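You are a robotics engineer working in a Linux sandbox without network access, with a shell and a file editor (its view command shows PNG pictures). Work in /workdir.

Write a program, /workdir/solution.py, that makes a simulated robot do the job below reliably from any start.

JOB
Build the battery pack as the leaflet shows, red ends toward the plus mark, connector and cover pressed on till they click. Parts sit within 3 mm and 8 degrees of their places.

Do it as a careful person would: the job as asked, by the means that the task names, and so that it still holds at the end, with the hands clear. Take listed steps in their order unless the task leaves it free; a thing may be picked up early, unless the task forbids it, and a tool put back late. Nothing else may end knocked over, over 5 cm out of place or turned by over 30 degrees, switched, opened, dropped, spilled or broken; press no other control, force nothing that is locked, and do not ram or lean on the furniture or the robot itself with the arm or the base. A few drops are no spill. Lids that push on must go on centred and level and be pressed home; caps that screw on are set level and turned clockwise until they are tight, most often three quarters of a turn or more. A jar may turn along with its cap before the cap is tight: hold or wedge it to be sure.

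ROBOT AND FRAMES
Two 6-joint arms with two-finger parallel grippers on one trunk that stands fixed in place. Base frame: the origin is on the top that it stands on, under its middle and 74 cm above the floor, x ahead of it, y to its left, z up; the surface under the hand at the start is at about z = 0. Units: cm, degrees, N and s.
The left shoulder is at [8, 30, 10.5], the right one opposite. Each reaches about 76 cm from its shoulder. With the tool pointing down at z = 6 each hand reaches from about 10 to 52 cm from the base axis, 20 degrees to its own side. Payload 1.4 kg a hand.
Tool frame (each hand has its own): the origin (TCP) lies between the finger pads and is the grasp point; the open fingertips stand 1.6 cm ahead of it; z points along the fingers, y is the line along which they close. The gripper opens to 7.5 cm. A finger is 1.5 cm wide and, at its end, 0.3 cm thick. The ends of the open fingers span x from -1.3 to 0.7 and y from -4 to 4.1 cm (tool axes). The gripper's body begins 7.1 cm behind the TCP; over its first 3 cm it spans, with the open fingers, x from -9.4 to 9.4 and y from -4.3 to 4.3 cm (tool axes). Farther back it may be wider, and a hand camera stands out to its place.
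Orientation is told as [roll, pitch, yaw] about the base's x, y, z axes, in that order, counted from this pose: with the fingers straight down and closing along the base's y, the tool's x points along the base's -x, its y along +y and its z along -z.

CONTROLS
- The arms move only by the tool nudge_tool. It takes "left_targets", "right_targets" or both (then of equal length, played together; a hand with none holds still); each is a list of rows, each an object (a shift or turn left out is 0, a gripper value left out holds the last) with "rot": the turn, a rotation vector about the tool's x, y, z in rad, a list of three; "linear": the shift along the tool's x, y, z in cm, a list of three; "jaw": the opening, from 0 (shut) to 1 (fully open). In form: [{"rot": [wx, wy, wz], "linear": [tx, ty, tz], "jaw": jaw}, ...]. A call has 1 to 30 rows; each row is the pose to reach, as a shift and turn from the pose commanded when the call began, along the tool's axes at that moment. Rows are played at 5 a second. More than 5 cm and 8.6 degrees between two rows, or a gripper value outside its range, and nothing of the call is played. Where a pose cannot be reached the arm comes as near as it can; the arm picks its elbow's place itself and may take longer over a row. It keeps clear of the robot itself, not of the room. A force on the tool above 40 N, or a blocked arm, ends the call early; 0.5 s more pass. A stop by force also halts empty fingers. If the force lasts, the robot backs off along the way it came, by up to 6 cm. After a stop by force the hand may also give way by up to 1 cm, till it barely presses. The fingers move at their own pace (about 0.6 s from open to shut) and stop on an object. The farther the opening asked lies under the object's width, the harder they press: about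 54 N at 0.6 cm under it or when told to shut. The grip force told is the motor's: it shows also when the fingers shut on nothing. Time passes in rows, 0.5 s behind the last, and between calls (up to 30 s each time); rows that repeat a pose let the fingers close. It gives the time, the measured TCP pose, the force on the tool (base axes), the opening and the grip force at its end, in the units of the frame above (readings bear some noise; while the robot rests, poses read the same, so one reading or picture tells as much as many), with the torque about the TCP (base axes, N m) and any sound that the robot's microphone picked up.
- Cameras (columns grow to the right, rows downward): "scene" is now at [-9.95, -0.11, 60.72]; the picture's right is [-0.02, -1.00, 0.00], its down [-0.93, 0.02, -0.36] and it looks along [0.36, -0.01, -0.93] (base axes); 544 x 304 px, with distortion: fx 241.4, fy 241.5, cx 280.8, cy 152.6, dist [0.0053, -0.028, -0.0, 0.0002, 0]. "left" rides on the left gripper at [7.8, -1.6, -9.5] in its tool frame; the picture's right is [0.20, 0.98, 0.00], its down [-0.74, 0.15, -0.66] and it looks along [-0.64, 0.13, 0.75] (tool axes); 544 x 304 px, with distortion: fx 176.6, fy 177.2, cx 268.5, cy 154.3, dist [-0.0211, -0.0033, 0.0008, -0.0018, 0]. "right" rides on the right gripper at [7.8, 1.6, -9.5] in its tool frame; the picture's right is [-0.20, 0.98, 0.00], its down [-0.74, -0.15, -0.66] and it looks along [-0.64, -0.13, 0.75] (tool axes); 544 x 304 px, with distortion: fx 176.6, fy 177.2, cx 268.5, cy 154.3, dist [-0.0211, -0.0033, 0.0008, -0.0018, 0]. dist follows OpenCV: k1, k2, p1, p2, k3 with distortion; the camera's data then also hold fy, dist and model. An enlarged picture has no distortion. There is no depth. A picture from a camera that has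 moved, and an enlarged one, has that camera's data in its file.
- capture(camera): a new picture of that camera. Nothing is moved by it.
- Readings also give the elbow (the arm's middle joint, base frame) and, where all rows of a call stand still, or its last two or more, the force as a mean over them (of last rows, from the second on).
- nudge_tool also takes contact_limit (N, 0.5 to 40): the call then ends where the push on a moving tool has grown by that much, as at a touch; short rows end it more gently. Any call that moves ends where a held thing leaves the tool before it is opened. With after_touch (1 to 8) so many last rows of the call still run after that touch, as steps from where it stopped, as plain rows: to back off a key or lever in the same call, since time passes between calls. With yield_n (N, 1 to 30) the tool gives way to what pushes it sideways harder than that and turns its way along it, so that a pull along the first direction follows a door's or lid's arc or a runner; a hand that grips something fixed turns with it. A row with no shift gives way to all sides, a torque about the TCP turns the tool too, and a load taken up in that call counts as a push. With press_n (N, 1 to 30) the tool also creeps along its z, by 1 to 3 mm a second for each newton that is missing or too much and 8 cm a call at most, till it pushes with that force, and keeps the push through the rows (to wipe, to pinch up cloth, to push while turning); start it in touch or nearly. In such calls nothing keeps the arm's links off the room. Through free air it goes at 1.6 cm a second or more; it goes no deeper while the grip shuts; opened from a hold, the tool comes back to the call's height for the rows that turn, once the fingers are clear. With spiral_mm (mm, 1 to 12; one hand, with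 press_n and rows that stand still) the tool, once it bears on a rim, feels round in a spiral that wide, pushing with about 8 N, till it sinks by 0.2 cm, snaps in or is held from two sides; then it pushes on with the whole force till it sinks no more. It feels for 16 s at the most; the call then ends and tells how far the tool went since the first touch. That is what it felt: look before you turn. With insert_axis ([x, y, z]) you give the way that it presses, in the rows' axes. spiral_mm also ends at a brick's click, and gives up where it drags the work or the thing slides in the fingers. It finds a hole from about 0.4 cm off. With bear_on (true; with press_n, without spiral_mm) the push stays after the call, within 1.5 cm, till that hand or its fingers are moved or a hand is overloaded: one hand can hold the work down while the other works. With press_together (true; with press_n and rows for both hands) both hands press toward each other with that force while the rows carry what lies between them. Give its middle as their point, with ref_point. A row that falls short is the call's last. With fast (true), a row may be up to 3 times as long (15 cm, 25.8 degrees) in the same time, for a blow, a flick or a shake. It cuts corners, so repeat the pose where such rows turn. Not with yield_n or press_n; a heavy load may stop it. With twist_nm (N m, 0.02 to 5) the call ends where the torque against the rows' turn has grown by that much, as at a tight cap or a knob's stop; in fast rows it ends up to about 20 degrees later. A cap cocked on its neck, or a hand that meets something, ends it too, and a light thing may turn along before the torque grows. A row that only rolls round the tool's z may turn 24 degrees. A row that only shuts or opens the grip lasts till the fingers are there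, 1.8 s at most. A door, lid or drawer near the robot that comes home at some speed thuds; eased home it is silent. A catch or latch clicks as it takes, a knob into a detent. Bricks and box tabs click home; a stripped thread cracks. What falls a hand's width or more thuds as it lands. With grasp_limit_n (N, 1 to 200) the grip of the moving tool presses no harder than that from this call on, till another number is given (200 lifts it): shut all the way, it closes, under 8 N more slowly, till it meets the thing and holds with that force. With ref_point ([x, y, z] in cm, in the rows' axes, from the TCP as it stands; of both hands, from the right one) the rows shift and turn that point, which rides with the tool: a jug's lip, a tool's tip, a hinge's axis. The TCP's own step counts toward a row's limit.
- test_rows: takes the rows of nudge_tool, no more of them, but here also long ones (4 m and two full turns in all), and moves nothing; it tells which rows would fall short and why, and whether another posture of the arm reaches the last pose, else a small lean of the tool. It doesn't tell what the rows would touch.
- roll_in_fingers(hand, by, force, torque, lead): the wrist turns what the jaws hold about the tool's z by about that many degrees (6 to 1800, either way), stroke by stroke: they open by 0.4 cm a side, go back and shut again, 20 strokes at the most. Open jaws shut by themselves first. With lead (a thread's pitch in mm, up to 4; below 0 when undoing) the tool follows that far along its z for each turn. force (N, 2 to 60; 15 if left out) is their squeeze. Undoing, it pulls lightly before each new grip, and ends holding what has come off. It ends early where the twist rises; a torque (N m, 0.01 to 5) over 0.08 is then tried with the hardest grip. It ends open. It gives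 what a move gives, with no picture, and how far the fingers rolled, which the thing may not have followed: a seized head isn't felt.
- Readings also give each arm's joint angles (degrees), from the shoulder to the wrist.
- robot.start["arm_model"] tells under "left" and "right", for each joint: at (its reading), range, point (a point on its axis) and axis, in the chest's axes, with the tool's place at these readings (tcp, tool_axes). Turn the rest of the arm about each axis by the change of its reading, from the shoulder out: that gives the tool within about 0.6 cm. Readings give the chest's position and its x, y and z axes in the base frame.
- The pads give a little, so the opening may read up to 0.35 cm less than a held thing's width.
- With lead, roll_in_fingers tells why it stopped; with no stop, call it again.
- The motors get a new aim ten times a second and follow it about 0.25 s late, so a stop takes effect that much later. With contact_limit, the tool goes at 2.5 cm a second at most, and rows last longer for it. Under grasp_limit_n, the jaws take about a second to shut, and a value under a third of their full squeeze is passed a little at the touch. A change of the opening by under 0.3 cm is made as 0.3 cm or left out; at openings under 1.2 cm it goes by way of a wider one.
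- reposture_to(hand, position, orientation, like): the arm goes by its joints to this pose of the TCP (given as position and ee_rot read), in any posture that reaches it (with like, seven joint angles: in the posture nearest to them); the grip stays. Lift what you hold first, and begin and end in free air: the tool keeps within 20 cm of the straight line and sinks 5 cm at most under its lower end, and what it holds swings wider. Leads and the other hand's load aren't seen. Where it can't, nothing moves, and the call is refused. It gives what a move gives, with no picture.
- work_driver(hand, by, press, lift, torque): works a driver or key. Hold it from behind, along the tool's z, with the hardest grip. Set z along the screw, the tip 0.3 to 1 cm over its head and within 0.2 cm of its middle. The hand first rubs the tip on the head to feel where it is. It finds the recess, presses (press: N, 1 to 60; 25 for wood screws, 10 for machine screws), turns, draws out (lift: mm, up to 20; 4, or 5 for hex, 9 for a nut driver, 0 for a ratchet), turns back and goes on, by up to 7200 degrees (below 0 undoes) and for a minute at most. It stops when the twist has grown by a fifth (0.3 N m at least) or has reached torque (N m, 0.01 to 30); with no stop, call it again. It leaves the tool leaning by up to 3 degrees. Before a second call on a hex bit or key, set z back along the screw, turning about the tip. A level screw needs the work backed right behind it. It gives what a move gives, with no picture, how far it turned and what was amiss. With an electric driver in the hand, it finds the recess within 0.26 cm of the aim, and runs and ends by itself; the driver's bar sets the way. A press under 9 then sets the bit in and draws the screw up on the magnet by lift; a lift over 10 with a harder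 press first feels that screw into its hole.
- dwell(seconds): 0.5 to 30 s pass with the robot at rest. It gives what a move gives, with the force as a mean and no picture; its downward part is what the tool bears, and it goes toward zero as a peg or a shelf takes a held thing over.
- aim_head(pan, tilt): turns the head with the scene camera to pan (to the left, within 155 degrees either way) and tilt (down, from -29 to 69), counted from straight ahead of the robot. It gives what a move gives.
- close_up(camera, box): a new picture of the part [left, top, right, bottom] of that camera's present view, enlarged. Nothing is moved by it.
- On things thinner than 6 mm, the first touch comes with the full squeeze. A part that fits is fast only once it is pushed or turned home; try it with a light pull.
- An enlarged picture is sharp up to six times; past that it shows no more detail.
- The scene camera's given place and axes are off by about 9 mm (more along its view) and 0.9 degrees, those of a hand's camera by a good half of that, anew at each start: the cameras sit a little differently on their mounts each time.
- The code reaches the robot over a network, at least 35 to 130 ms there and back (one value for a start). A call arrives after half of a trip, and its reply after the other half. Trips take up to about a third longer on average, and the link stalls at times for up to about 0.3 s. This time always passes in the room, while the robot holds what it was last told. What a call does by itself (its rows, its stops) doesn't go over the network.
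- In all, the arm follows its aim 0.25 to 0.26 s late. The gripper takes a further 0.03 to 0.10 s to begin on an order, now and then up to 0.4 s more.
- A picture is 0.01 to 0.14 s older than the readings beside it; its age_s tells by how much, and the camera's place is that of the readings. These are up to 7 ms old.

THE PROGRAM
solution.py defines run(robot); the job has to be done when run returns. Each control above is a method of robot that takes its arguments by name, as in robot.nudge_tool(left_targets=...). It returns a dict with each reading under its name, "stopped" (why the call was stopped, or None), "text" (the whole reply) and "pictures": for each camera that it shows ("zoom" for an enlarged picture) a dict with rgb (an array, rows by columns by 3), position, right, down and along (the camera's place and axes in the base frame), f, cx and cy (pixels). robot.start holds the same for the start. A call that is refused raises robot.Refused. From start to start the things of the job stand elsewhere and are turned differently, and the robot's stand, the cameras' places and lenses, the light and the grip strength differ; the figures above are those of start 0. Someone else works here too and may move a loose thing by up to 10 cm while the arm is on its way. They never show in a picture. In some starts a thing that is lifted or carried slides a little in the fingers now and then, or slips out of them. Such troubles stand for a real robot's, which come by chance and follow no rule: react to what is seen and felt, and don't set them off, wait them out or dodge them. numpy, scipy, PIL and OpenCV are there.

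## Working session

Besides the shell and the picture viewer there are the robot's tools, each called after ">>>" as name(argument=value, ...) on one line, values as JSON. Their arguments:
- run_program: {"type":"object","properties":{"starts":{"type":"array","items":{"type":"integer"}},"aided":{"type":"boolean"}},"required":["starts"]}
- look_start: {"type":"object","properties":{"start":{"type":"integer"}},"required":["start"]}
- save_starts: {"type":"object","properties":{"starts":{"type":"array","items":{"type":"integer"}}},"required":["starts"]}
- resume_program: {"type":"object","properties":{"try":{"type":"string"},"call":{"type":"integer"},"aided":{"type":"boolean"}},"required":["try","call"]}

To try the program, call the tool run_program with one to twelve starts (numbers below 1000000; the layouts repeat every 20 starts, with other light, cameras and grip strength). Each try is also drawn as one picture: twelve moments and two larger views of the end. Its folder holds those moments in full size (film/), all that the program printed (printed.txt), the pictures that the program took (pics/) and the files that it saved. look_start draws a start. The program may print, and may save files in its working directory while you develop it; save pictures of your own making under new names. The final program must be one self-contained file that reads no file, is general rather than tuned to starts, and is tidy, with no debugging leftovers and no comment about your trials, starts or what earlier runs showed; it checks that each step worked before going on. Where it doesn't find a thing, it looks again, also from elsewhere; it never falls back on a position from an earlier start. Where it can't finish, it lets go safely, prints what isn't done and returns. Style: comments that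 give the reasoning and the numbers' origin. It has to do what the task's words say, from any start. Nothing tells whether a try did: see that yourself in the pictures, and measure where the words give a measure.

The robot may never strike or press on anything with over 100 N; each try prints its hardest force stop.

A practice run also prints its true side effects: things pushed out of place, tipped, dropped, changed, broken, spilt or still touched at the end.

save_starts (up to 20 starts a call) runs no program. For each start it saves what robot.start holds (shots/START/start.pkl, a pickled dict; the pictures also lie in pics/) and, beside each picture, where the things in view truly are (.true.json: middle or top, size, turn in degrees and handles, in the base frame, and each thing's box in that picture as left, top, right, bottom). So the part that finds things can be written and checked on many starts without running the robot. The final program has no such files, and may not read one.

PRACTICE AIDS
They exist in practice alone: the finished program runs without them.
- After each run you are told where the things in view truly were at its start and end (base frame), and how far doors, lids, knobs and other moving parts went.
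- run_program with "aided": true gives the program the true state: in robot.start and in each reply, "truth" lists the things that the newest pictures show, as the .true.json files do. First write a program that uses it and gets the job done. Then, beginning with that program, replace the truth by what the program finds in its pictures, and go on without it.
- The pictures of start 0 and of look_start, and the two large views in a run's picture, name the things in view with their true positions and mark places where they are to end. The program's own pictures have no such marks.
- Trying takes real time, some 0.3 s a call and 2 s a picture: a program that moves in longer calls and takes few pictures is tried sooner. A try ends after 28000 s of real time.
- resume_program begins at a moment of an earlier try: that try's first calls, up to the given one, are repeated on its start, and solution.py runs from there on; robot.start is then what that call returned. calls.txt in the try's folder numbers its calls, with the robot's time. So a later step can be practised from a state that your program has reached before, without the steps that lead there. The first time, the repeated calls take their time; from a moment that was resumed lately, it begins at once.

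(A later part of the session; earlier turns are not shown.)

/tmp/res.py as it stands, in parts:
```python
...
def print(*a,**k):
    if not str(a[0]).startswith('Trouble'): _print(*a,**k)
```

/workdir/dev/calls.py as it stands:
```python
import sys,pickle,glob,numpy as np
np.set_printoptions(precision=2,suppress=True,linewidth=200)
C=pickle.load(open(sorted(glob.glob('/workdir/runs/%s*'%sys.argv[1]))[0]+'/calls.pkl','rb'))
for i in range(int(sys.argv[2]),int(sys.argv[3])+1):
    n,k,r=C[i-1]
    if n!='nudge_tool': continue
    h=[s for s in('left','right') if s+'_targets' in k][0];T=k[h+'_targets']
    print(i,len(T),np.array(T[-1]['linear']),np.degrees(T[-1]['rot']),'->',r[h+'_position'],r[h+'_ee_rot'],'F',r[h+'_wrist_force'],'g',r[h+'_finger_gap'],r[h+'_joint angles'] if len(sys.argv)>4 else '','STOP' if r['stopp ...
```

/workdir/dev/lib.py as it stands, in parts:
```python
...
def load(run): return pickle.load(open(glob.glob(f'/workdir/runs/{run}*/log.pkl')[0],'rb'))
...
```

>>> run_program(starts=[6000,6020,6040,6060,6039,6059,6026,6028,6024,6027,6029,6030], aided=true)

```text
start 6000: the program ran to its end; ended at 784 s after 539 calls; force stops 0; side effects: none; picture: runs/059_start6000/film.png
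truly, at the start (base frame, cm): battery cell middle [15.9, 22.5, 1.5], turned 90.0 degrees; battery cell middle [15.9, 17.9, 1.5], turned 90.0 degrees; battery cell middle [15.9, 13.3, 1.5], turned 90.0 degrees; battery cell middle [15.9, 8.7, 1.5], turned 90.0 degrees; battery cell middle [15.9, 4.1, 1.5], turned 90.0 degrees; battery cell middle [15.4, -2.8, 1.4], turned 92.0 degrees; blue contact plate middle [15.9, -16.9, 1.4], turned -90.0 degrees; white contact plate middle [15.9, -6.5, 1.4], turned -90.0 degrees; white contact plate middle [15.9, -22.1, 1.4], turned -90.0 degrees; red contact plate middle [15.9, -11.7, 1.4], turned -90.0 degrees; protection board middle [0.6, -16.3, 0.9], turned 78.0 degrees; battery connector middle [36.0, -4.7, 0.8], turned -18.0 degrees; battery cover middle [38.2, 11.1, 0.6], turned -87.0 degrees; lid hinge middle [28.9, 36.0, 1.4], turned 0.0 degrees; lid hinge middle [28.9, 41.0, 1.4], turned 0.0 degrees; flat battery middle [37.4, 46.0, 1.3], turned -90.0 degrees
truly, at the end (base frame, cm): battery connector middle [28.3, -12.3, 2.0], turned -90.0 degrees; battery cover middle [28.3, 0.0, 2.8], turned -90.0 degrees; processor middle [21.4, 51.8, 1.0], turned 0.0 degrees; radio card middle [21.4, 45.0, 1.0], turned -90.0 degrees; speaker middle [28.9, 52.5, 1.4], turned -90.0 degrees; memory stick middle [14.6, 39.8, 1.0], turned -90.0 degrees; speaker middle [28.9, 47.3, 1.4], turned -90.0 degrees; port board middle [21.4, 38.5, 1.3], turned -90.0 degrees; lid hinge middle [28.9, 41.0, 1.4], turned 0.0 degrees; coin cell middle [21.4, 33.0, 1.0], turned -90.0 degrees; lid hinge middle [28.9, 36.0, 1.4], turned 0.0 degrees; flat battery middle [37.4, 46.0, 1.3], turned -90.0 degrees; leaflet middle [54.3, 74.0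, 13.3], turned -90.0 degrees
The pack is built.

start 6020: the program ran to its end; ended at 769 s after 490 calls; force stops 0; side effects: none; picture: runs/059_start6020/film.png
truly, at the start (base frame, cm): battery cell middle [15.9, 22.5, 1.5], turned 90.0 degrees; battery cell middle [15.9, 17.9, 1.5], turned 90.0 degrees; battery cell middle [15.9, 13.3, 1.5], turned 90.0 degrees; battery cell middle [15.9, 8.7, 1.5], turned 90.0 degrees; battery cell middle [15.9, 4.1, 1.5], turned 90.0 degrees; battery cell middle [15.4, -2.8, 1.4], turned 92.0 degrees; blue contact plate middle [15.9, -16.9, 1.4], turned -90.0 degrees; white contact plate middle [15.9, -6.5, 1.4], turned -90.0 degrees; white contact plate middle [15.9, -22.1, 1.4], turned -90.0 degrees; red contact plate middle [15.9, -11.7, 1.4], turned -90.0 degrees; protection board middle [0.6, -16.3, 0.9], turned 78.0 degrees; battery connector middle [36.0, -4.7, 0.8], turned -18.0 degrees; battery cover middle [38.2, 11.1, 0.6], turned -87.0 degrees; lid hinge middle [28.9, 36.0, 1.4], turned 0.0 degrees; lid hinge middle [28.9, 41.0, 1.4], turned 0.0 degrees; flat battery middle [37.4, 46.0, 1.3], turned -90.0 degrees
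truly, at the end (base frame, cm): battery connector middle [28.3, -12.3, 2.0], turned -90.0 degrees; battery cover middle [28.3, 0.0, 2.8], turned -91.0 degrees; processor middle [21.4, 51.8, 1.0], turned 0.0 degrees; radio card middle [21.4, 45.0, 1.0], turned -90.0 degrees; speaker middle [28.9, 52.5, 1.4], turned -90.0 degrees; memory stick middle [14.6, 39.8, 1.0], turned -90.0 degrees; speaker middle [28.9, 47.3, 1.4], turned -90.0 degrees; port board middle [21.4, 38.5, 1.3], turned -90.0 degrees; lid hinge middle [28.9, 41.0, 1.4], turned 0.0 degrees; coin cell middle [21.4, 33.0, 1.0], turned -90.0 degrees; lid hinge middle [28.9, 36.0, 1.4], turned 0.0 degrees; flat battery middle [37.4, 46.0, 1.3], turned -90.0 degrees; leaflet middle [54.3, 74.0, 13.3], turned -90.0 degrees
The pack is built.

start 6040: the program ran to its end; ended at 923 s after 589 calls; force stops 0; side effects: none; picture: runs/059_start6040/film.png
truly, at the start (base frame, cm): battery cell middle [15.9, 22.5, 1.5], turned 90.0 degrees; battery cell middle [15.9, 17.9, 1.5], turned 90.0 degrees; battery cell middle [15.9, 13.3, 1.5], turned 90.0 degrees; battery cell middle [15.9, 8.7, 1.5], turned 90.0 degrees; battery cell middle [15.9, 4.1, 1.5], turned 90.0 degrees; battery cell middle [15.4, -2.8, 1.4], turned 92.0 degrees; blue contact plate middle [15.9, -16.9, 1.4], turned -90.0 degrees; white contact plate middle [15.9, -6.5, 1.4], turned -90.0 degrees; white contact plate middle [15.9, -22.1, 1.4], turned -90.0 degrees; red contact plate middle [15.9, -11.7, 1.4], turned -90.0 degrees; protection board middle [0.6, -16.3, 0.9], turned 78.0 degrees; battery connector middle [36.0, -4.7, 0.8], turned -18.0 degrees; battery cover middle [38.2, 11.1, 0.6], turned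 -87.0 degrees; lid hinge middle [28.9, 36.0, 1.4], turned 0.0 degrees; lid hinge middle [28.9, 41.0, 1.4], turned 0.0 degrees; flat battery middle [37.4, 46.0, 1.3], turned -90.0 degrees
truly, at the end (base frame, cm): battery connector middle [28.3, -12.3, 2.0], turned -90.0 degrees; battery cover middle [28.3, 0.0, 2.8], turned -90.0 degrees; processor middle [21.4, 51.8, 1.0], turned 0.0 degrees; radio card middle [21.4, 45.0, 1.0], turned -90.0 degrees; speaker middle [28.9, 52.5, 1.4], turned -90.0 degrees; memory stick middle [14.6, 39.8, 1.0], turned -90.0 degrees; speaker middle [28.9, 47.3, 1.4], turned -90.0 degrees; port board middle [21.4, 38.5, 1.3], turned -90.0 degrees; lid hinge middle [28.9, 41.0, 1.4], turned 0.0 degrees; coin cell middle [21.4, 33.0, 1.0], turned -90.0 degrees; lid hinge middle [28.9, 36.0, 1.4], turned 0.0 degrees; flat battery middle [37.4, 46.0, 1.3], turned -90.0 degrees; leaflet middle [54.3, 74.0, 13.3], turned -90.0 degrees
Trouble: the arm was stopped on its way.
Trouble: the hand was stopped on its way down.
Trouble: the arm was stopped on its way.
Trouble: the hand was stopped on its way down.
Trouble: the arm was stopped on its way.
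Trouble: the arm was stopped on its way.
Trouble: the arm was stopped on its way.
The pack is built.

start 6060: the program ran to its end; ended at 796 s after 556 calls; force stops 0; side effects: none; picture: runs/059_start6060/film.png
truly, at the start (base frame, cm): battery cell middle [15.9, 22.5, 1.5], turned 90.0 degrees; battery cell middle [15.9, 17.9, 1.5], turned 90.0 degrees; battery cell middle [15.9, 13.3, 1.5], turned 90.0 degrees; battery cell middle [15.9, 8.7, 1.5], turned 90.0 degrees; battery cell middle [15.9, 4.1, 1.5], turned 90.0 degrees; battery cell middle [15.4, -2.8, 1.4], turned 92.0 degrees; blue contact plate middle [15.9, -16.9, 1.4], turned -90.0 degrees; white contact plate middle [15.9, -6.5, 1.4], turned -90.0 degrees; white contact plate middle [15.9, -22.1, 1.4], turned -90.0 degrees; red contact plate middle [15.9, -11.7, 1.4], turned -90.0 degrees; protection board middle [0.6, -16.3, 0.9], turned 78.0 degrees; battery connector middle [36.0, -4.7, 0.8], turned -18.0 degrees; battery cover middle [38.2, 11.1, 0.6], turned -87.0 degrees; lid hinge middle [28.9, 36.0, 1.4], turned 0.0 degrees; lid hinge middle [28.9, 41.0, 1.4], turned 0.0 degrees; flat battery middle [37.4, 46.0, 1.3], turned -90.0 degrees
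truly, at the end (base frame, cm): battery connector middle [28.3, -12.3, 2.0], turned -90.0 degrees; battery cover middle [28.3, 0.0, 2.8], turned -90.0 degrees; processor middle [21.4, 51.8, 1.0], turned 0.0 degrees; radio card middle [21.4, 45.0, 1.0], turned -90.0 degrees; speaker middle [28.9, 52.5, 1.4], turned -90.0 degrees; memory stick middle [14.6, 39.8, 1.0], turned -90.0 degrees; speaker middle [28.9, 47.3, 1.4], turned -90.0 degrees; port board middle [21.4, 38.5, 1.3], turned -90.0 degrees; lid hinge middle [28.9, 41.0, 1.4], turned 0.0 degrees; coin cell middle [21.4, 33.0, 1.0], turned -90.0 degrees; lid hinge middle [28.9, 36.0, 1.4], turned 0.0 degrees; flat battery middle [37.4, 46.0, 1.3], turned -90.0 degrees; leaflet middle [54.3, 74.0, 13.3], turned -90.0 degrees
The pack is built.

start 6039: the program ran to its end; ended at 637 s after 446 calls; force stops 0; side effects: none; picture: runs/059_start6039/film.png
truly, at the start (base frame, cm): battery cell middle [20.9, 17.5, 1.5], turned 90.0 degrees; battery cell middle [20.9, 12.9, 1.5], turned 90.0 degrees; battery cell middle [20.9, 8.3, 1.5], turned 90.0 degrees; battery cell middle [20.9, 3.7, 1.5], turned 90.0 degrees; battery cell middle [20.9, -0.9, 1.5], turned 90.0 degrees; battery cell middle [20.9, -5.5, 1.5], turned 90.0 degrees; blue contact plate middle [20.9, -21.9, 1.4], turned -90.0 degrees; white contact plate middle [20.9, -11.5, 1.4], turned -90.0 degrees; white contact plate middle [20.9, -27.1, 1.4], turned -90.0 degrees; red contact plate middle [20.9, -16.7, 1.4], turned -90.0 degrees; protection board middle [1.8, -13.0, 0.9], turned -32.0 degrees; battery connector middle [38.5, -33.7, 0.8], turned 22.0 degrees; battery cover middle [43.4, 17.9, 0.7],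 turned -94.0 degrees; lid hinge middle [33.9, 31.0, 1.4], turned 0.0 degrees; lid hinge middle [33.9, 36.0, 1.4], turned 0.0 degrees; flat battery middle [42.4, 41.0, 1.3], turned -90.0 degrees
truly, at the end (base frame, cm): battery connector middle [33.3, -17.3, 2.0], turned 90.0 degrees; battery cover middle [33.3, -5.0, 2.8], turned -90.0 degrees; memory stick middle [19.6, 45.0, 1.0], turned -90.0 degrees; processor middle [26.4, 46.8, 1.0], turned 0.0 degrees; radio card middle [26.4, 40.0, 1.0], turned -90.0 degrees; memory stick middle [19.6, 34.8, 1.0], turned -90.0 degrees; speaker middle [33.9, 47.5, 1.4], turned -90.0 degrees; speaker middle [33.9, 42.3, 1.4], turned -90.0 degrees; port board middle [26.4, 33.5, 1.3], turned -90.0 degrees; lid hinge middle [33.9, 36.0, 1.4], turned 0.0 degrees; coin cell middle [26.4, 28.0, 1.0], turned -90.0 degrees; lid hinge middle [33.9, 31.0, 1.4], turned 0.0 degrees; flat battery middle [42.4, 41.0, 1.3], turned -90.0 degrees
The pack is built.

start 6059: the program ran to its end; ended at 679 s after 463 calls; force stops 0; side effects: none; picture: runs/059_start6059/film.png
truly, at the start (base frame, cm): battery cell middle [20.9, 17.5, 1.5], turned 90.0 degrees; battery cell middle [20.9, 12.9, 1.5], turned 90.0 degrees; battery cell middle [20.9, 8.3, 1.5], turned 90.0 degrees; battery cell middle [20.9, 3.7, 1.5], turned 90.0 degrees; battery cell middle [20.9, -0.9, 1.5], turned 90.0 degrees; battery cell middle [20.9, -5.5, 1.5], turned 90.0 degrees; blue contact plate middle [20.9, -21.9, 1.4], turned -90.0 degrees; white contact plate middle [20.9, -11.5, 1.4], turned -90.0 degrees; white contact plate middle [20.9, -27.1, 1.4], turned -90.0 degrees; red contact plate middle [20.9, -16.7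, 1.4], turned -90.0 degrees; protection board middle [1.8, -13.0, 0.9], turned -32.0 degrees; battery connector middle [38.5, -33.7, 0.8], turned 22.0 degrees; battery cover middle [43.4, 17.9, 0.7], turned -94.0 degrees; lid hinge middle [33.9, 31.0, 1.4], turned 0.0 degrees; lid hinge middle [33.9, 36.0, 1.4], turned 0.0 degrees; flat battery middle [42.4, 41.0, 1.3], turned -90.0 degrees
truly, at the end (base frame, cm): battery connector middle [33.3, -17.3, 2.0], turned 89.0 degrees; battery cover middle [33.3, -5.0, 2.8], turned -90.0 degrees; memory stick middle [19.6, 45.0, 1.0], turned -90.0 degrees; processor middle [26.4, 46.8, 1.0], turned 0.0 degrees; radio card middle [26.4, 40.0, 1.0], turned -90.0 degrees; memory stick middle [19.6, 34.8, 1.0], turned -90.0 degrees; speaker middle [33.9, 47.5, 1.4], turned -90.0 degrees; speaker middle [33.9, 42.3, 1.4], turned -90.0 degrees; port board middle [26.4, 33.5, 1.3], turned -90.0 degrees; lid hinge middle [33.9, 36.0, 1.4], turned 0.0 degrees; coin cell middle [26.4, 28.0, 1.0], turned -90.0 degrees; lid hinge middle [33.9, 31.0, 1.4], turned 0.0 degrees; flat battery middle [42.4, 41.0, 1.3], turned -90.0 degrees
The pack is built.

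start 6026: the program ran to its end; ended at 654 s after 434 calls; force stops 0; side effects: none; picture: runs/059_start6026/film.png
truly, at the start (base frame, cm): battery cell middle [25.9, 27.5, 1.5], turned 90.0 degrees; battery cell middle [25.9, 22.9, 1.5], turned 90.0 degrees; battery cell middle [25.9, 18.3, 1.5], turned 90.0 degrees; battery cell middle [25.9, 13.7, 1.5], turned 90.0 degrees; battery cell middle [25.9, 9.1, 1.5], turned 90.0 degrees; battery cell middle [25.9, 4.5, 1.5], turned 90.0 degrees; blue contact plate middle [25.9, -11.9, 1.4], turned -90.0 degrees; white contact plate middle [25.9, -17.1, 1.4], turned -90.0 degrees; red contact plate middle [25.9, -6.7, 1.4], turned -90.0 degrees; protection board middle [42.8, -21.6, 0.9], turned -32.0 degrees; battery connector middle [32.9, -23.0, 0.8], turned -138.0 degrees; battery cover middle [47.7, 19.5, 0.6], turned -81.0 degrees; lid hinge middle [38.9, 41.0, 1.4], turned 0.0 degrees; coin cell middle [31.4, 38.0, 1.0], turned -90.0 degrees; port board middle [31.4, 43.5, 1.3], turned -90.0 degrees; lid hinge middle [38.9, 46.0, 1.4], turned 0.0 degrees
truly, at the end (base frame, cm): battery connector middle [38.3, -7.3, 2.0], turned -90.0 degrees; battery cover middle [38.3, 5.0, 2.8], turned -90.0 degrees; memory stick middle [24.6, 55.0, 1.0], turned -90.0 degrees; memory stick middle [24.6, 44.8, 1.0], turned -90.0 degrees; radio card middle [31.4, 50.0, 1.0], turned -90.0 degrees; processor middle [31.4, 56.8, 1.0], turned 0.0 degrees; port board middle [31.4, 43.5, 1.3], turned -90.0 degrees; coin cell middle [31.4, 38.0, 1.0], turned -90.0 degrees; speaker middle [38.9, 52.3, 1.4], turned -90.0 degrees; speaker middle [38.9, 57.5, 1.4], turned -90.0 degrees; lid hinge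 middle [38.9, 46.0, 1.4], turned 0.0 degrees; lid hinge middle [38.9, 41.0, 1.4], turned 0.0 degrees; flat battery middle [47.4, 51.0, 1.3], turned -90.0 degrees
The pack is built.

start 6028: the program ran to its end; ended at 860 s after 647 calls; force stops 0; side effects: none; picture: runs/059_start6028/film.png
truly, at the start (base frame, cm): battery cell middle [25.9, 12.5, 1.5], turned 90.0 degrees; battery cell middle [25.9, 7.9, 1.5], turned 90.0 degrees; battery cell middle [25.9, 3.3, 1.5], turned 90.0 degrees; battery cell middle [25.9, -1.3, 1.5], turned 90.0 degrees; battery cell middle [25.9, -5.9, 1.5], turned 90.0 degrees; battery cell middle [25.9, -10.5, 1.5], turned 90.0 degrees; blue contact plate middle [25.9, -26.9, 1.4], turned -90.0 degrees; white contact plate middle [25.9, -16.5, 1.4], turned -90.0 degrees; white contact plate middle [25.9, -32.1, 1.4], turned -90.0 degrees; red contact plate middle [25.9, -21.7, 1.4], turned -90.0 degrees; protection board middle [31.6, -39.7, 0.9], turned 166.0 degrees; battery connector middle [51.6, -22.3, 0.8], turned -7.0 degrees; battery cover middle [48.0, -5.2, 0.6], turned 82.0 degrees; lid hinge middle [38.9, 31.0, 1.4], turned 0.0 degrees; lid hinge middle [38.9, 26.0, 1.4], turned 0.0 degrees; speaker middle [38.9, 37.3, 1.4], turned -90.0 degrees
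truly, at the end (base frame, cm): battery connector middle [38.3, -22.3, 2.0], turned 90.0 degrees; battery cover middle [38.3, -10.0, 2.8], turned -90.0 degrees; memory stick middle [24.6, 40.0, 1.0], turned -90.0 degrees; processor middle [31.4, 41.8, 1.0], turned 0.0 degrees; radio card middle [31.4, 35.0, 1.0], turned -90.0 degrees; memory stick middle [24.6, 29.8, 1.0], turned -90.0 degrees; speaker middle [38.9, 42.5, 1.4], turned -90.0 degrees; speaker middle [38.9, 37.3, 1.4], turned -90.0 degrees; port board middle [31.4, 28.5, 1.3], turned -90.0 degrees; lid hinge middle [38.9, 31.0, 1.4], turned 0.0 degrees; coin cell middle [31.4, 23.0, 1.0], turned -90.0 degrees; lid hinge middle [38.9, 26.0, 1.4], turned 0.0 degrees; flat battery middle [47.4, 36.0, 1.3], turned -90.0 degrees
Trouble: the connector doesn't go into its seat.
The pack is built.

start 6024: the program ran to its end; ended at 675 s after 471 calls; force stops 0; side effects: none; picture: runs/059_start6024/film.png
truly, at the start (base frame, cm): battery cell middle [25.9, 22.5, 1.5], turned 90.0 degrees; battery cell middle [25.9, 17.9, 1.5], turned 90.0 degrees; battery cell middle [25.9, 13.3, 1.5], turned 90.0 degrees; battery cell middle [25.9, 8.7, 1.5], turned 90.0 degrees; battery cell middle [25.9, 4.1, 1.5], turned 90.0 degrees; battery cell middle [26.0, -2.7, 1.4], turned 91.0 degrees; blue contact plate middle [25.9, -16.9, 1.4], turned -90.0 degrees; white contact plate middle [25.9, -6.5, 1.4], turned -90.0 degrees; white contact plate middle [25.9, -22.1, 1.4], turned -90.0 degrees; red contact plate middle [25.9, -11.7, 1.4], turned -90.0 degrees; protection board middle [30.1, -30.4, 0.9], turned -137.0 degrees; battery connector middle [43.8, -20.3, 0.8], turned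 152.0 degrees; battery cover middle [47.7, 15.3, 0.6], turned -85.0 degrees; lid hinge middle [38.9, 36.0, 1.4], turned 0.0 degrees; coin cell middle [31.4, 33.0, 1.0], turned -90.0 degrees; lid hinge middle [38.9, 41.0, 1.4], turned 0.0 degrees
truly, at the end (base frame, cm): battery cell middle [36.7, 7.0, 2.1], turned 0.0 degrees; battery connector middle [38.3, -12.3, 2.0], turned 90.0 degrees; battery cover middle [38.3, 0.0, 2.8], turned -90.0 degrees; memory stick middle [24.6, 50.0, 1.0], turned -90.0 degrees; memory stick middle [24.6, 39.8, 1.0], turned -90.0 degrees; processor middle [31.4, 51.8, 1.0], turned 0.0 degrees; radio card middle [31.4, 45.0, 1.0], turned -90.0 degrees; port board middle [31.4, 38.5, 1.3], turned -90.0 degrees; speaker middle [38.9, 52.5, 1.4], turned -90.0 degrees; speaker middle [38.9, 47.3, 1.4], turned -90.0 degrees; coin cell middle [31.4, 33.0, 1.0], turned -90.0 degrees; lid hinge middle [38.9, 41.0, 1.4], turned 0.0 degrees; lid hinge middle [38.9, 36.0, 1.4], turned 0.0 degrees; flat battery middle [47.4, 46.0, 1.3], turned -90.0 degrees
The pack is built.

start 6027: the program ran to its end; ended at 657 s after 481 calls; force stops 0; side effects: none; picture: runs/059_start6027/film.png
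truly, at the start (base frame, cm): battery cell middle [25.9, 12.5, 1.5], turned 90.0 degrees; battery cell middle [25.9, 7.9, 1.5], turned 90.0 degrees; battery cell middle [25.9, 3.3, 1.5], turned 90.0 degrees; battery cell middle [25.9, -1.3, 1.5], turned 90.0 degrees; battery cell middle [25.9, -5.9, 1.5], turned 90.0 degrees; battery cell middle [25.9, -10.5, 1.5], turned 90.0 degrees; blue contact plate middle [25.9, -26.9, 1.4], turned -90.0 degrees; white contact plate middle [25.9, -16.5, 1.4], turned -90.0 degrees; white contact plate middle [25.9, -32.1, 1.4], turned -90.0 degrees; red contact plate middle [25.9, -21.7, 1.4], turned -90.0 degrees; protection board middle [40.0, -38.7, 0.9], turned 41.0 degrees; battery connector middle [17.6, -11.9, 0.8], turned -51.0 degrees; battery cover middle [46.9, 5.7, 0.6], turned -80.0 degrees; lid hinge middle [38.9, 31.0, 1.4], turned 0.0 degrees; lid hinge middle [38.9, 26.0, 1.4], turned 0.0 degrees; speaker middle [38.9, 37.3, 1.4], turned -90.0 degrees
truly, at the end (base frame, cm): battery connector middle [38.3, -22.3, 2.0], turned -91.0 degrees; battery cover middle [38.3, -10.0, 2.8], turned -90.0 degrees; memory stick middle [24.6, 40.0, 1.0], turned -90.0 degrees; processor middle [31.4, 41.8, 1.0], turned 0.0 degrees; radio card middle [31.4, 35.0, 1.0], turned -90.0 degrees; memory stick middle [24.6, 29.8, 1.0], turned -90.0 degrees; speaker middle [38.9, 42.5, 1.4], turned -90.0 degrees; speaker middle [38.9, 37.3, 1.4], turned -90.0 degrees; port board middle [31.4, 28.5, 1.3], turned -90.0 degrees; lid hinge middle [38.9, 31.0, 1.4], turned 0.0 degrees; coin cell middle [31.4, 23.0, 1.0], turned -90.0 degrees; lid hinge middle [38.9, 26.0, 1.4], turned 0.0 degrees; flat battery middle [47.4,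 36.0, 1.3], turned -90.0 degrees
The pack is built.

start 6029: the program ran to its end; ended at 768 s after 504 calls; force stops 0; side effects: none; picture: runs/059_start6029/film.png
truly, at the start (base frame, cm): battery cell middle [25.9, 22.5, 1.5], turned 90.0 degrees; battery cell middle [25.9, 17.9, 1.5], turned 90.0 degrees; battery cell middle [25.9, 13.3, 1.5], turned 90.0 degrees; battery cell middle [25.9, 8.7, 1.5], turned 90.0 degrees; battery cell middle [25.9, 4.1, 1.5], turned 90.0 degrees; battery cell middle [26.1, -2.3, 1.4], turned 95.0 degrees; blue contact plate middle [25.9, -16.9, 1.4], turned -90.0 degrees; white contact plate middle [25.9, -22.1, 1.4], turned -90.0 degrees; red contact plate middle [25.9, -11.7, 1.4], turned -90.0 degrees; protection board middle [31.4, -34.9, 0.9], turned -164.0 degrees; battery connector middle [22.3, -29.6, 0.8], turned 121.0 degrees; battery cover middle [48.5, 12.8, 0.6], turned -85.0 degrees; lid hinge middle [38.9, 36.0, 1.4], turned 0.0 degrees; coin cell middle [31.4, 33.0, 1.0], turned -90.0 degrees; lid hinge middle [38.9, 41.0, 1.4], turned 0.0 degrees; port board middle [31.4, 38.5, 1.3], turned -90.0 degrees
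truly, at the end (base frame, cm): battery connector middle [38.3, -12.3, 2.0], turned 89.0 degrees; battery cover middle [38.3, 0.0, 2.8], turned -90.0 degrees; memory stick middle [24.6, 50.0, 1.0], turned -90.0 degrees; memory stick middle [24.6, 39.8, 1.0], turned -90.0 degrees; processor middle [31.4, 51.8, 1.0], turned 0.0 degrees; radio card middle [31.4, 45.0, 1.0], turned -90.0 degrees; port board middle [31.4, 38.5, 1.3], turned -90.0 degrees; speaker middle [38.9, 52.5, 1.4], turned -90.0 degrees; speaker middle [38.9, 47.3, 1.4], turned -90.0 degrees; coin cell middle [31.4, 33.0, 1.0], turned -90.0 degrees; lid hinge middle [38.9, 41.0, 1.4], turned 0.0 degrees; lid hinge middle [38.9, 36.0, 1.4], turned 0.0 degrees; flat battery middle [47.4, 46.0, 1.3], turned -90.0 degrees
The pack is built.

start 6030: the program ran to its end; ended at 730 s after 517 calls; force stops 0; side effects: none; picture: runs/059_start6030/film.png
truly, at the start (base frame, cm): battery cell middle [20.9, 17.5, 1.5], turned 90.0 degrees; battery cell middle [20.9, 12.9, 1.5], turned 90.0 degrees; battery cell middle [21.3, 8.3, 1.5], turned 90.0 degrees; battery cell middle [20.9, 3.7, 1.5], turned 90.0 degrees; battery cell middle [20.9, -0.9, 1.5], turned 90.0 degrees; battery cell middle [20.9, -5.5, 1.5], turned 90.0 degrees; blue contact plate middle [20.9, -21.9, 1.4], turned -90.0 degrees; white contact plate middle [20.9, -11.5, 1.4], turned -90.0 degrees; white contact plate middle [20.9, -27.1, 1.4], turned -90.0 degrees; red contact plate middle [20.9, -16.7, 1.4], turned -90.0 degrees; protection board middle [34.1, -25.4, 0.9], turned 1.0 degrees; battery connector middle [26.9, -33.5, 0.8], turned -146.0 degrees; battery cover middle [42.2, 6.8, 0.6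], turned -86.0 degrees; lid hinge middle [33.9, 31.0, 1.4], turned 0.0 degrees; lid hinge middle [33.9, 36.0, 1.4], turned 0.0 degrees; flat battery middle [42.4, 41.0, 1.3], turned -90.0 degrees
truly, at the end (base frame, cm): battery connector middle [33.3, -17.3, 2.0], turned -90.0 degrees; battery cover middle [33.3, -5.0, 2.8], turned -90.0 degrees; memory stick middle [19.6, 45.0, 1.0], turned -90.0 degrees; processor middle [26.4, 46.8, 1.0], turned 0.0 degrees; radio card middle [26.4, 40.0, 1.0], turned -90.0 degrees; memory stick middle [19.6, 34.8, 1.0], turned -90.0 degrees; speaker middle [33.9, 47.5, 1.4], turned -90.0 degrees; speaker middle [33.9, 42.3, 1.4], turned -90.0 degrees; port board middle [26.4, 33.5, 1.3], turned -90.0 degrees; lid hinge middle [33.9, 36.0, 1.4], turned 0.0 degrees; coin cell middle [26.4, 28.0, 1.0], turned -90.0 degrees; lid hinge middle [33.9, 31.0, 1.4], turned 0.0 degrees; flat battery middle [42.4, 41.0, 1.3], turned -90.0 degrees
The pack is built.
```

```bash
cd /workdir; grep "TROUBLE\|  ! \|plan \|sound\|trimmed" runs/059_start6040/notes.txt | head -48 | cut -c1-330
```

```text
[57] plan right board [-27.78 -16.02   0.9 ] grasp [-1.88  0.    1.8 ] [-0.14  0.   -0.99] seat [2.4 0.  2.1]
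[59]    ! nudge_tool right hand out of reach, approached as far as the arm can: row 6 (row 6: the arm would meet the robot's body; short by 1.6 cm and 2.0 degrees)
[60] TROUBLE the arm was stopped on its way
[75] plan left board [-27.77 -16.02   0.9 ] grasp [-0.52  0.    1.8 ] [ 0.14 -0.   -0.99] seat [2.4 0.  2.1]
[88]    ! nudge_tool left hand out of reach, approached as far as the arm can: row 7 (row 7: the arm would meet the robot's body; short by 0.6 cm and 0.0 degrees)
[89] TROUBLE the hand was stopped on its way down
[104] plan right board [-27.77 -16.02   0.9 ] grasp [-1.88  0.    1.8 ] [-0.14  0.   -0.99] seat [2.4 0.  2.1]
[106]    ! nudge_tool right hand out of reach, approached as far as the arm can: row 17 (row 17: the arm would meet the robot's body; short by 1.7 cm and 3.0 degrees)
[106] TROUBLE the arm was stopped on its way
[121] plan left board [-27.77 -16.02   0.9 ] grasp [-1.45  0.    1.74] [-0.42  0.   -0.91] seat [2.4 0.  2.1]
[129]    ! nudge_tool left hand out of reach, approached as far as the arm can: row 7 (row 7: the arm would meet the robot's body; short by 0.5 cm and 0.0 degrees)
[130] TROUBLE the hand was stopped on its way down
[133]    ! nudge_tool left hand out of reach, approached as far as the arm can: row 1 (row 1: the arm would meet the robot's body; short by 2.7 cm and 3.0 degrees)
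[134] TROUBLE the arm was stopped on its way
[137]    ! nudge_tool left hand out of reach, approached as far as the arm can: row 1 (row 1: the arm would meet the robot's body; short by 3.3 cm and 4.0 degrees)
[137] TROUBLE the arm was stopped on its way
[140]    ! nudge_tool left hand out of reach, approached as far as the arm can: row 1 (row 1: the arm would meet the robot's body; short by 4.0 cm and 5.0 degrees)
[140] TROUBLE the arm was stopped on its way
[155] plan right board [-27.77 -16.02   0.9 ] grasp [0.3  0.   1.78] [ 0.  0. -1.] seat [2.4 0.  2.1]
[167]    sound 0.12
[187] plan right blue plate [-12.47 -16.79   1.4 ] grasp [-0.07  0.    1.88] [-0.14  0.   -0.99] seat [-0.36 10.65  2.1 ]
[195]    sound 0.0
[215] plan right white plate [-12.42  -6.34   1.4 ] grasp [-0.3   0.    1.78] [ 0.  0. -1.] seat [-0.36 -3.55  2.1 ]
[223]    sound 0.03
[249] plan right white plate [-12.46 -22.04   1.4 ] grasp [-1.    0.    1.99] [ 0.42  0.   -0.91] seat [-0.36  3.55  2.1 ]
[256]    sound 0.2
[274] plan right red plate [-12.45 -11.56   1.4 ] grasp [-0.3   0.    1.78] [ 0.  0. -1.] seat [ -0.36 -10.65   2.1 ]
[283]    sound -0.04
[301] plan right cell [-12.51   8.68   1.41] grasp [0.3  0.   1.29] [ 0.  0. -1.] seat [0.73 0.   2.1 ]
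[310]    sound 0.2
[332] plan right cell [-12.5    4.12   1.41] grasp [0.3  0.   1.29] [ 0.  0. -1.] seat [-1.47  0.    2.1 ]
[340]    sound 0.13
[363] plan right cell [-13.06  -2.85   1.41] grasp [0.3  0.   1.29] [ 0.  0. -1.] seat [ 0.73 -7.1   2.1 ]
[371]    sound 0.05
[395] plan right cell [-12.52  13.22   1.41] grasp [0.52 0.   1.31] [-0.14  0.   -0.99] seat [-1.47 -7.1   2.1 ]
[404]    sound 0.2
[426] plan left cell [-12.51  17.77   1.41] grasp [-1.2  0.   1.5] [ 0.42  0.   -0.91] seat [0.73 7.1  2.1 ]
[435]    sound 0.11
[458] plan left cell [-12.51  22.3    1.41] grasp [ 1.2 -0.   1.5] [-0.42  0.   -0.91] detour seat [ 0.   20.    0.91]
[466]    sound 0.1
[478] plan left cell [ 0.   20.    0.91] grasp [-0.3   0.    1.29] [ 0.  0. -1.] seat [-1.47  7.1   2.1 ]
[485]    sound -0.2
[505] plan right connector [ 7.84 -4.81  0.8 ] grasp [0.3 0.  1.7] [ 0.  0. -1.] seat [  0.   -12.35   2.  ]
[514]    sound -0.03
[541]    ! nudge_tool heard: snap
[543] plan left cover [10.19 11.12  0.46] grasp [-1.3   0.    1.35] [ 0.  0. -1.] seat [0.  0.  2.7]
[581]    ! nudge_tool heard: snap
```

```bash
cd /workdir; sed -n '/plan .* connector/,/plan .* cover/p' runs/059_start6028/notes.txt | grep "left \[\|TROUBLE\|  ! \|plan \|sound\|trimmed\|gap\|sighted\|last\|seated\|felt" | cut -c1-200;  grep "touch\|calibrate" runs/059_start6028/notes.txt; grep "left \[" runs/059_start6028/notes.txt | head -14; python3 - <<'E'
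import pickle
c=pickle.load(open('/workdir/runs/059_start6028/calls.pkl','rb'))
last=None;out=[]
for i,x in enumerate(c):
    for t in x[2].get('truth') or []:
        if t['name']=='battery connector' and x[0]=='reposture_to':
            k=(t['centre'],t['tilt'])
            if t['centre'][0]<40: out.append((i+1,*k))
print(out)
E
```

```text
[379] plan right connector [ 13.65 -12.36   0.8 ] grasp [-0.3  0.   1.7] [ 0.  0. -1.] seat [  0.   -12.35   2.  ]
[382]    sighted [0.85, 0.85] [-0.36  0.03 -0.    0.46 -0.06  0.81]
[387]    last connector q0.85 n136 [ 0.19  0.14  0.    0.94 -0.15  0.72]
[390]    gap 0 -> 1.08 51.7
[404] left [-0.   -0.02  0.7  -0.14 -0.65 -0.1 ] 0 0
[413] left [-0.23  0.08  0.4   0.67 -0.02  0.18] 0 0
[424] left [-0.2  -0.02  0.36  0.38 -0.73 -0.08] -0.14 0
[431] left [ 0.05  0.08  0.64  0.3  -0.56  0.11] 0.14 0
[440] left [ 0.    0.14  0.65  0.04 -0.79  0.33] 0 0.16
[452] left [ 0.07 -0.14  0.76  0.49 -1.37 -0.04] 0 -0.16
[462] left [-0.46 -0.03  0.73  0.22 -0.49 -0.09] -0.28 0
[477] left [ 0.34  0.05  0.68  0.94 -0.86  0.37] 0.28 0
[487] left [-0.18  0.15  0.36 -0.16 -0.75  0.45] -0.14 0.16
[495] left [ 0.05 -0.22  0.68  0.72  0.05  0.01] 0.14 -0.16
[507] left [-0.05 -0.12  0.77  0.44 -1.08  0.03] -0.14 -0.16
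[519] left [ 0.08  0.17  0.64  0.34 -0.67  0.65] 0.14 0.16
[520] TROUBLE the connector doesn't go into its seat
[528]    gap 3.41 -> 3.38 0.0
[542] plan right connector [-22.34  13.8    0.8 ] grasp [0.73 0.   1.71] [-0.28  0.   -0.96] seat [  0.   -12.35   2.  ]
[545]    sighted [0.91, 0.91] [-0.26  0.31  0.    0.    0.85  0.32]
[549]    last connector q0.85 n126 [ 0.04 -0.06  0.   -0.01  0.36 -0.73]
[551]    sound 0.36
[557]    gap 0 -> 1.08 51.2
[567] left [-0.03  0.14  0.15  0.57 -0.71  0.12] 0 0
[568]    gap 2.0 -> 1.98 0.1
[571]    fit359 looks_seated connector q0.86 n96 [-0.01  0.    0.1  -0.   -0.53 -0.01  0.01]
[571] seated connector [ 0.01 -0.    0.1   0.    0.53 -0.01] 0.86
[581]    ! nudge_tool heard: snap
[583] plan right cover [10.02  4.76  0.62] grasp [-1.52  0.    1.37] [ 0.14 -0.   -0.99] detour seat [-22.   -4.    0.6]
[18]    fit45 calibrate fingers q0.56 n166 [ 0.01 -0.   -0.08 -0.07  0.13 -0.51 -0.01]
[18]    fit46 calibrate fingers q0.56 n168 [-0.   -0.01  0.01 -0.1   0.05 -0.05 -0.  ]
[20]    fit47 calibrate fingers q0.48 n185 [-0.02  0.05  0.14 -0.07 -0.19  0.07  0.02]
[20]    fit48 calibrate fingers q0.48 n184 [-0.02  0.06  0.17 -0.17 -0.11  0.09  0.03]
[32]    touch 0.11
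[38]    fit60 calibrate fingers q0.67 n165 [ 0.12 -0.11  0.26  0.05  0.2   0.69  0.01]
[38]    fit61 calibrate fingers q0.67 n165 [ 0.   -0.    0.01  0.03  0.03  0.07  0.01]
[40]    fit62 calibrate fingers q0.52 n187 [-0.03 -0.03 -0.01 -0.08 -0.3  -0.08 -0.  ]
[40]    fit63 calibrate fingers q0.52 n186 [-0.01 -0.05  0.1  -0.01 -0.05 -0.04  0.  ]
[54]    touch 0.08
[79] left [-0.03 -0.06  0.06  0.18 -0.33 -0.1 ] 0 0
[109] left [-0.02  0.13  0.05  0.69 -0.52  0.11] 0 0
[143] left [-0.08  0.13  0.11  0.52 -0.89  0.17] 0 0
[173] left [-0.12  0.1   0.05  0.84 -0.27  0.36] 0 0
[202] left [-0.07  0.08  0.01  0.53 -0.14  0.09] 0 0
[229] left [ 0.06 -0.03  0.17  0.04 -0.18  0.36] 0 0
[256] left [ 0.06 -0.    0.62  0.24 -0.33  0.06] 0 0
[286] left [ 0.04  0.    0.26  0.22 -0.25  0.05] 0 0
[313] left [ 0.03  0.09  0.23  0.03 -0.05 -0.25] 0 0
[346] left [ 0.08  0.07  0.3   0.17 -0.51  0.16] 0 0
[375] left [-0.09 -0.    0.32  0.26 -0.3  -0.01] 0 0
[404] left [-0.   -0.02  0.7  -0.14 -0.65 -0.1 ] 0 0
[413] left [-0.23  0.08  0.4   0.67 -0.02  0.18] 0 0
[424] left [-0.2  -0.02  0.36  0.38 -0.73 -0.08] -0.14 0
[(404, [38.5, -22.4, 2.5], 1), (413, [38.2, -22.4, 2.1], 1), (424, [38.2, -22.3, 2.1], 1), (431, [38.5, -22.3, 2.5], 1), (440, [38.4, -22.3, 2.5], 1), (452, [38.4, -22.6, 2.6], 2), (462, [38.0, -22.5, 2.5], 1), (477, [38.8, -22.4, 2.5], 2), (487, [38.2, -22.3, 2.1], 1), (495, [38.4, -22.5, 2.5], 1), (507, [38.3, -22.5, 2.6], 1), (519, [38.5, -22.3, 2.5], 1), (527, [16.1, 3.9, 0.8], 0), (551, [16.1, 3.9, 0.8], 0), (567, [38.3, -22.4, 2.2], 3), (582, [38.3, -22.3, 2.0], 0), (600, [38.3, -22.3, 2.0], 0), (626, [38.3, -22.3, 2.0], 0), (643, [38.3, -22.3, 2.0], 0)]
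```

```bash
cd /workdir; python3 dev/calls.py 059_start6040 57 60 | cut -c1-200;python3 dev/calls.py 059_start6040 76 91 | cut -c1-200; python3 dev/calls.py 059_start6040 104 108 | cut -c1-200; python3 dev/calls.py 059_start6040 122 144 | cut -c1-200; grep -l "robot's body" runs/0[45]*/notes.txt | awk -F/ '{print $2}' | tr '\n' ' '; grep -l "test_rows" runs/*/calls.txt | head -3
```

```text
57 3 [ 0.01 -0.06 -3.59] [ 0. -0. -0.] -> [29.09, 0.22, 6.16] [-0.7, 0.4, 89.8] F [-0.1, -1.0, 0.1] g 0.0  
58 30 [16.21 29.67 -5.86] [-0.91 -0.03 10.31] -> [-0.7, -15.82, 11.95] [0.1, -0.1, 79.6] F [0.9, -0.2, -0.1] g 7.22  
59 7 [-2.75  2.76  4.5 ] [ 0.3  -8.67  1.6 ] -> [-2.96, -13.71, 8.79] [0.1, -6.2, 77.8] F [0.0, 0.1, 0.9] g 7.22  
76 30 [ 53.09 -32.34   2.14] [  9.79  -4.16 137.4 ] -> [23.02, -9.85, 9.98] [0.5, -8.3, -72.5] F [-1.4, 6.8, -2.5] g 7.25  
77 8 [  0.92 -24.24   1.67] [ 4.79 -2.08 31.7 ] -> [-0.29, -16.56, 8.03] [0.8, -10.0, -104.8] F [0.8, 2.3, -0.5] g 7.25  
80 4 [-0.95  0.61  0.18] [-0.08  0.09 -0.41] -> [-0.17, -17.6, 8.02] [0.8, -10.2, -104.6] F [0.1, 9.6, -3.1] g 2.63  
81 6 [ 0.54 -0.03  3.37] [-0. -0.  0.] -> [-0.11, -17.63, 4.24] [0.8, -9.8, -104.6] F [-0.6, -2.5, -0.1] g 2.63  
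82 2 [-0.05  0.12 -0.14] [ 0.09 -0.11 -0.11] -> [-0.02, -17.64, 4.31] [0.8, -9.8, -104.6] F [-0.4, 0.8, 0.1] g 2.63  
83 2 [-0.05  0.06 -0.09] [ 0.09 -0.11 -0.11] -> [0.2, -17.67, 4.33] [0.5, -9.8, -104.2] F [0.1, 1.3, 0.2] g 2.63  
84 2 [-0.07 -0.09 -0.08] [-0.08 -0.11  0.16] -> [0.11, -17.86, 4.76] [0.6, -10.3, -104.3] F [0.4, 1.4, -1.0] g 2.63  
85 2 [ 0.13 -0.07  0.19] [-0.02  0.24  0.1 ] -> [0.13, -17.75, 4.67] [0.6, -10.0, -104.3] F [-1.0, -4.8, 0.8] g 2.63  
86 2 [ 0.04 -0.06  0.15] [-0.02  0.03  0.09] -> [0.06, -17.72, 4.48] [0.6, -9.9, -104.3] F [-1.5, -9.0, 1.3] g 2.63  
88 8 [ 0.52 -0.03  2.95] [0. 0. 0.] -> [-0.14, -17.67, 3.11] [0.4, -10.3, -104.5] F [-1.4, -2.3, 3.2] g 2.63  
90 4 [-0.69  0.03 -3.79] [0. 0. 0.] -> [-0.23, -17.56, 7.18] [0.4, -10.5, -104.7] F [1.3, 4.8, -2.2] g 2.63  
91 1 [ 0. -0.  0.] [ 0. -0. -0.] -> [16.18, -51.63, 12.08] [-0.2, 0.1, -64.9] F [0.5, 0.2, -1.6] g 7.22  
105 30 [32.43 13.01 -0.02] [ -0.11   0.09 -92.95] -> [14.29, -16.95, 12.0] [0.0, -0.1, 28.0] F [0.8, -0.3, -0.3] g 7.22  
106 18 [13.17 11.83  4.5 ] [ -3.62  -8.18 -49.83] -> [-3.01, -13.69, 8.97] [0.0, -5.8, 78.1] F [0.8, 0.6, 0.5] g 7.22  
107 1 [0. 0. 0.] [-0. -0.  0.] -> [16.2, 51.78, 11.96] [0.0, 0.0, 64.7] F [0.7, -0.8, 0.3] g 2.63  
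108 1 [0. 0. 0.] [0. 0. 0.] -> [-3.01, -13.7, 8.96] [0.0, -5.8, 78.1] F [0.2, 0.6, 1.0] g 7.22  
122 30 [ 58.73 -29.5    3.13] [ 29.15 -10.   142.99] -> [18.0, -13.85, 8.92] [0.9, -23.2, -80.7] F [-0.9, 6.4, -2.1] g 7.2  
123 6 [ -1.05 -19.27   0.89] [ 9.72 -4.21 22.08] -> [-0.68, -18.37, 8.28] [1.6, -27.1, -105.1] F [-0.1, 1.1, 0.0] g 7.2  
125 3 [-0.94  0.5   0.49] [-0.39  0.05 -0.84] -> [-0.59, -19.55, 8.3] [1.6, -27.4, -104.7] F [-0.4, -2.7, 1.2] g 2.63  
126 6 [ 1.55 -0.07  3.13] [-0.  0.  0.] -> [-0.62, -19.61, 5.07] [1.5, -27.3, -104.6] F [0.5, -0.9, 0.1] g 2.63  
127 2 [0.15 0.09 0.25] [-0.06  0.23 -0.22] -> [-0.55, -19.56, 4.7] [1.4, -27.0, -104.3] F [-0.3, -1.1, 0.7] g 2.63  
129 8 [ 1.32 -0.06  2.63] [ 0. -0.  0.] -> [-0.58, -19.56, 3.16] [1.4, -27.1, -104.3] F [-0.7, -0.3, 4.7] g 2.63  
131 4 [-1.85  0.09 -3.61] [ 0.  0. -0.] -> [-0.49, -19.46, 6.7] [1.4, -26.6, -104.3] F [0.3, 5.1, -2.1] g 2.63  
132 1 [0. 0. 0.] [-0. -0.  0.] -> [16.12, -51.73, 11.74] [0.1, 0.3, -65.0] F [-1.0, 0.7, -0.6] g 7.22  
133 30 [ 62.84  10.61 -36.72] [ -38.24   10.64 -140.01] -> [0.69, -19.45, 6.8] [1.3, -26.4, -102.9] F [-0.3, -2.0, -0.1] g 2.63  
135 1 [-0.28  0.01 -0.56] [-0. -0.  0.] -> [0.64, -19.43, 7.22] [1.3, -26.2, -102.9] F [-0.5, 2.0, -0.4] g 2.63  
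136 1 [0. 0. 0.] [-0. -0.  0.] -> [16.13, -51.73, 11.74] [0.1, 0.3, -65.0] F [0.0, 0.7, -0.6] g 7.22  
137 30 [ 62.79  10.99 -35.57] [ -37.     10.52 -139.11] -> [1.19, -19.41, 7.2] [1.2, -26.0, -102.3] F [-0.5, -0.5, -0.5] g 2.63  
138 1 [-0.02  0.   -0.05] [-0. -0. -0.] -> [1.17, -19.37, 7.19] [1.2, -25.9, -102.3] F [-0.4, -0.3, -0.4] g 2.63  
139 1 [0. 0. 0.] [-0. -0.  0.] -> [16.13, -51.74, 11.74] [0.1, 0.3, -65.0] F [-1.1, 0.9, -0.3] g 7.22  
140 30 [ 63.17   9.16 -35.54] [ -36.7     9.78 -143.06] -> [1.29, -19.36, 7.19] [1.2, -25.9, -102.2] F [-0.7, 0.1, -0.6] g 2.63  
141 1 [-0.03  0.   -0.05] [-0. -0. -0.] -> [1.29, -19.36, 7.19] [1.2, -25.9, -102.2] F [-0.6, -0.1, -0.4] g 2.63  
142 1 [0. 0. 0.] [-0. -0.  0.] -> [16.13, -51.74, 11.74] [0.1, 0.3, -65.0] F [-0.3, 1.2, -0.4] g 7.22  
143 30 [ 63.15   9.18 -35.39] [ -36.54    9.77 -143.01] -> [24.88, 49.66, 11.54] [-0.4, -2.9, 45.2] F [1.7, 0.8, -0.4] g 2.63  
144 5 [ 4.49  7.72 -0.62] [ -0.71   2.97 -19.59] -> [16.15, 51.78, 11.93] [-0.1, 0.2, 65.1] F [-0.4, -2.5, -1.4] g 2.63  
041_start60 048_start80 049_start100 049_start120 049_start91 050_start1000 050_start1019 051_start2000 052_start2000 053_start4000 053_start4040 057_start5110 058_start6000 059_start6040 runs/004_start7/calls.txt
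runs/010_start0/calls.txt
runs/020_start11/calls.txt
```

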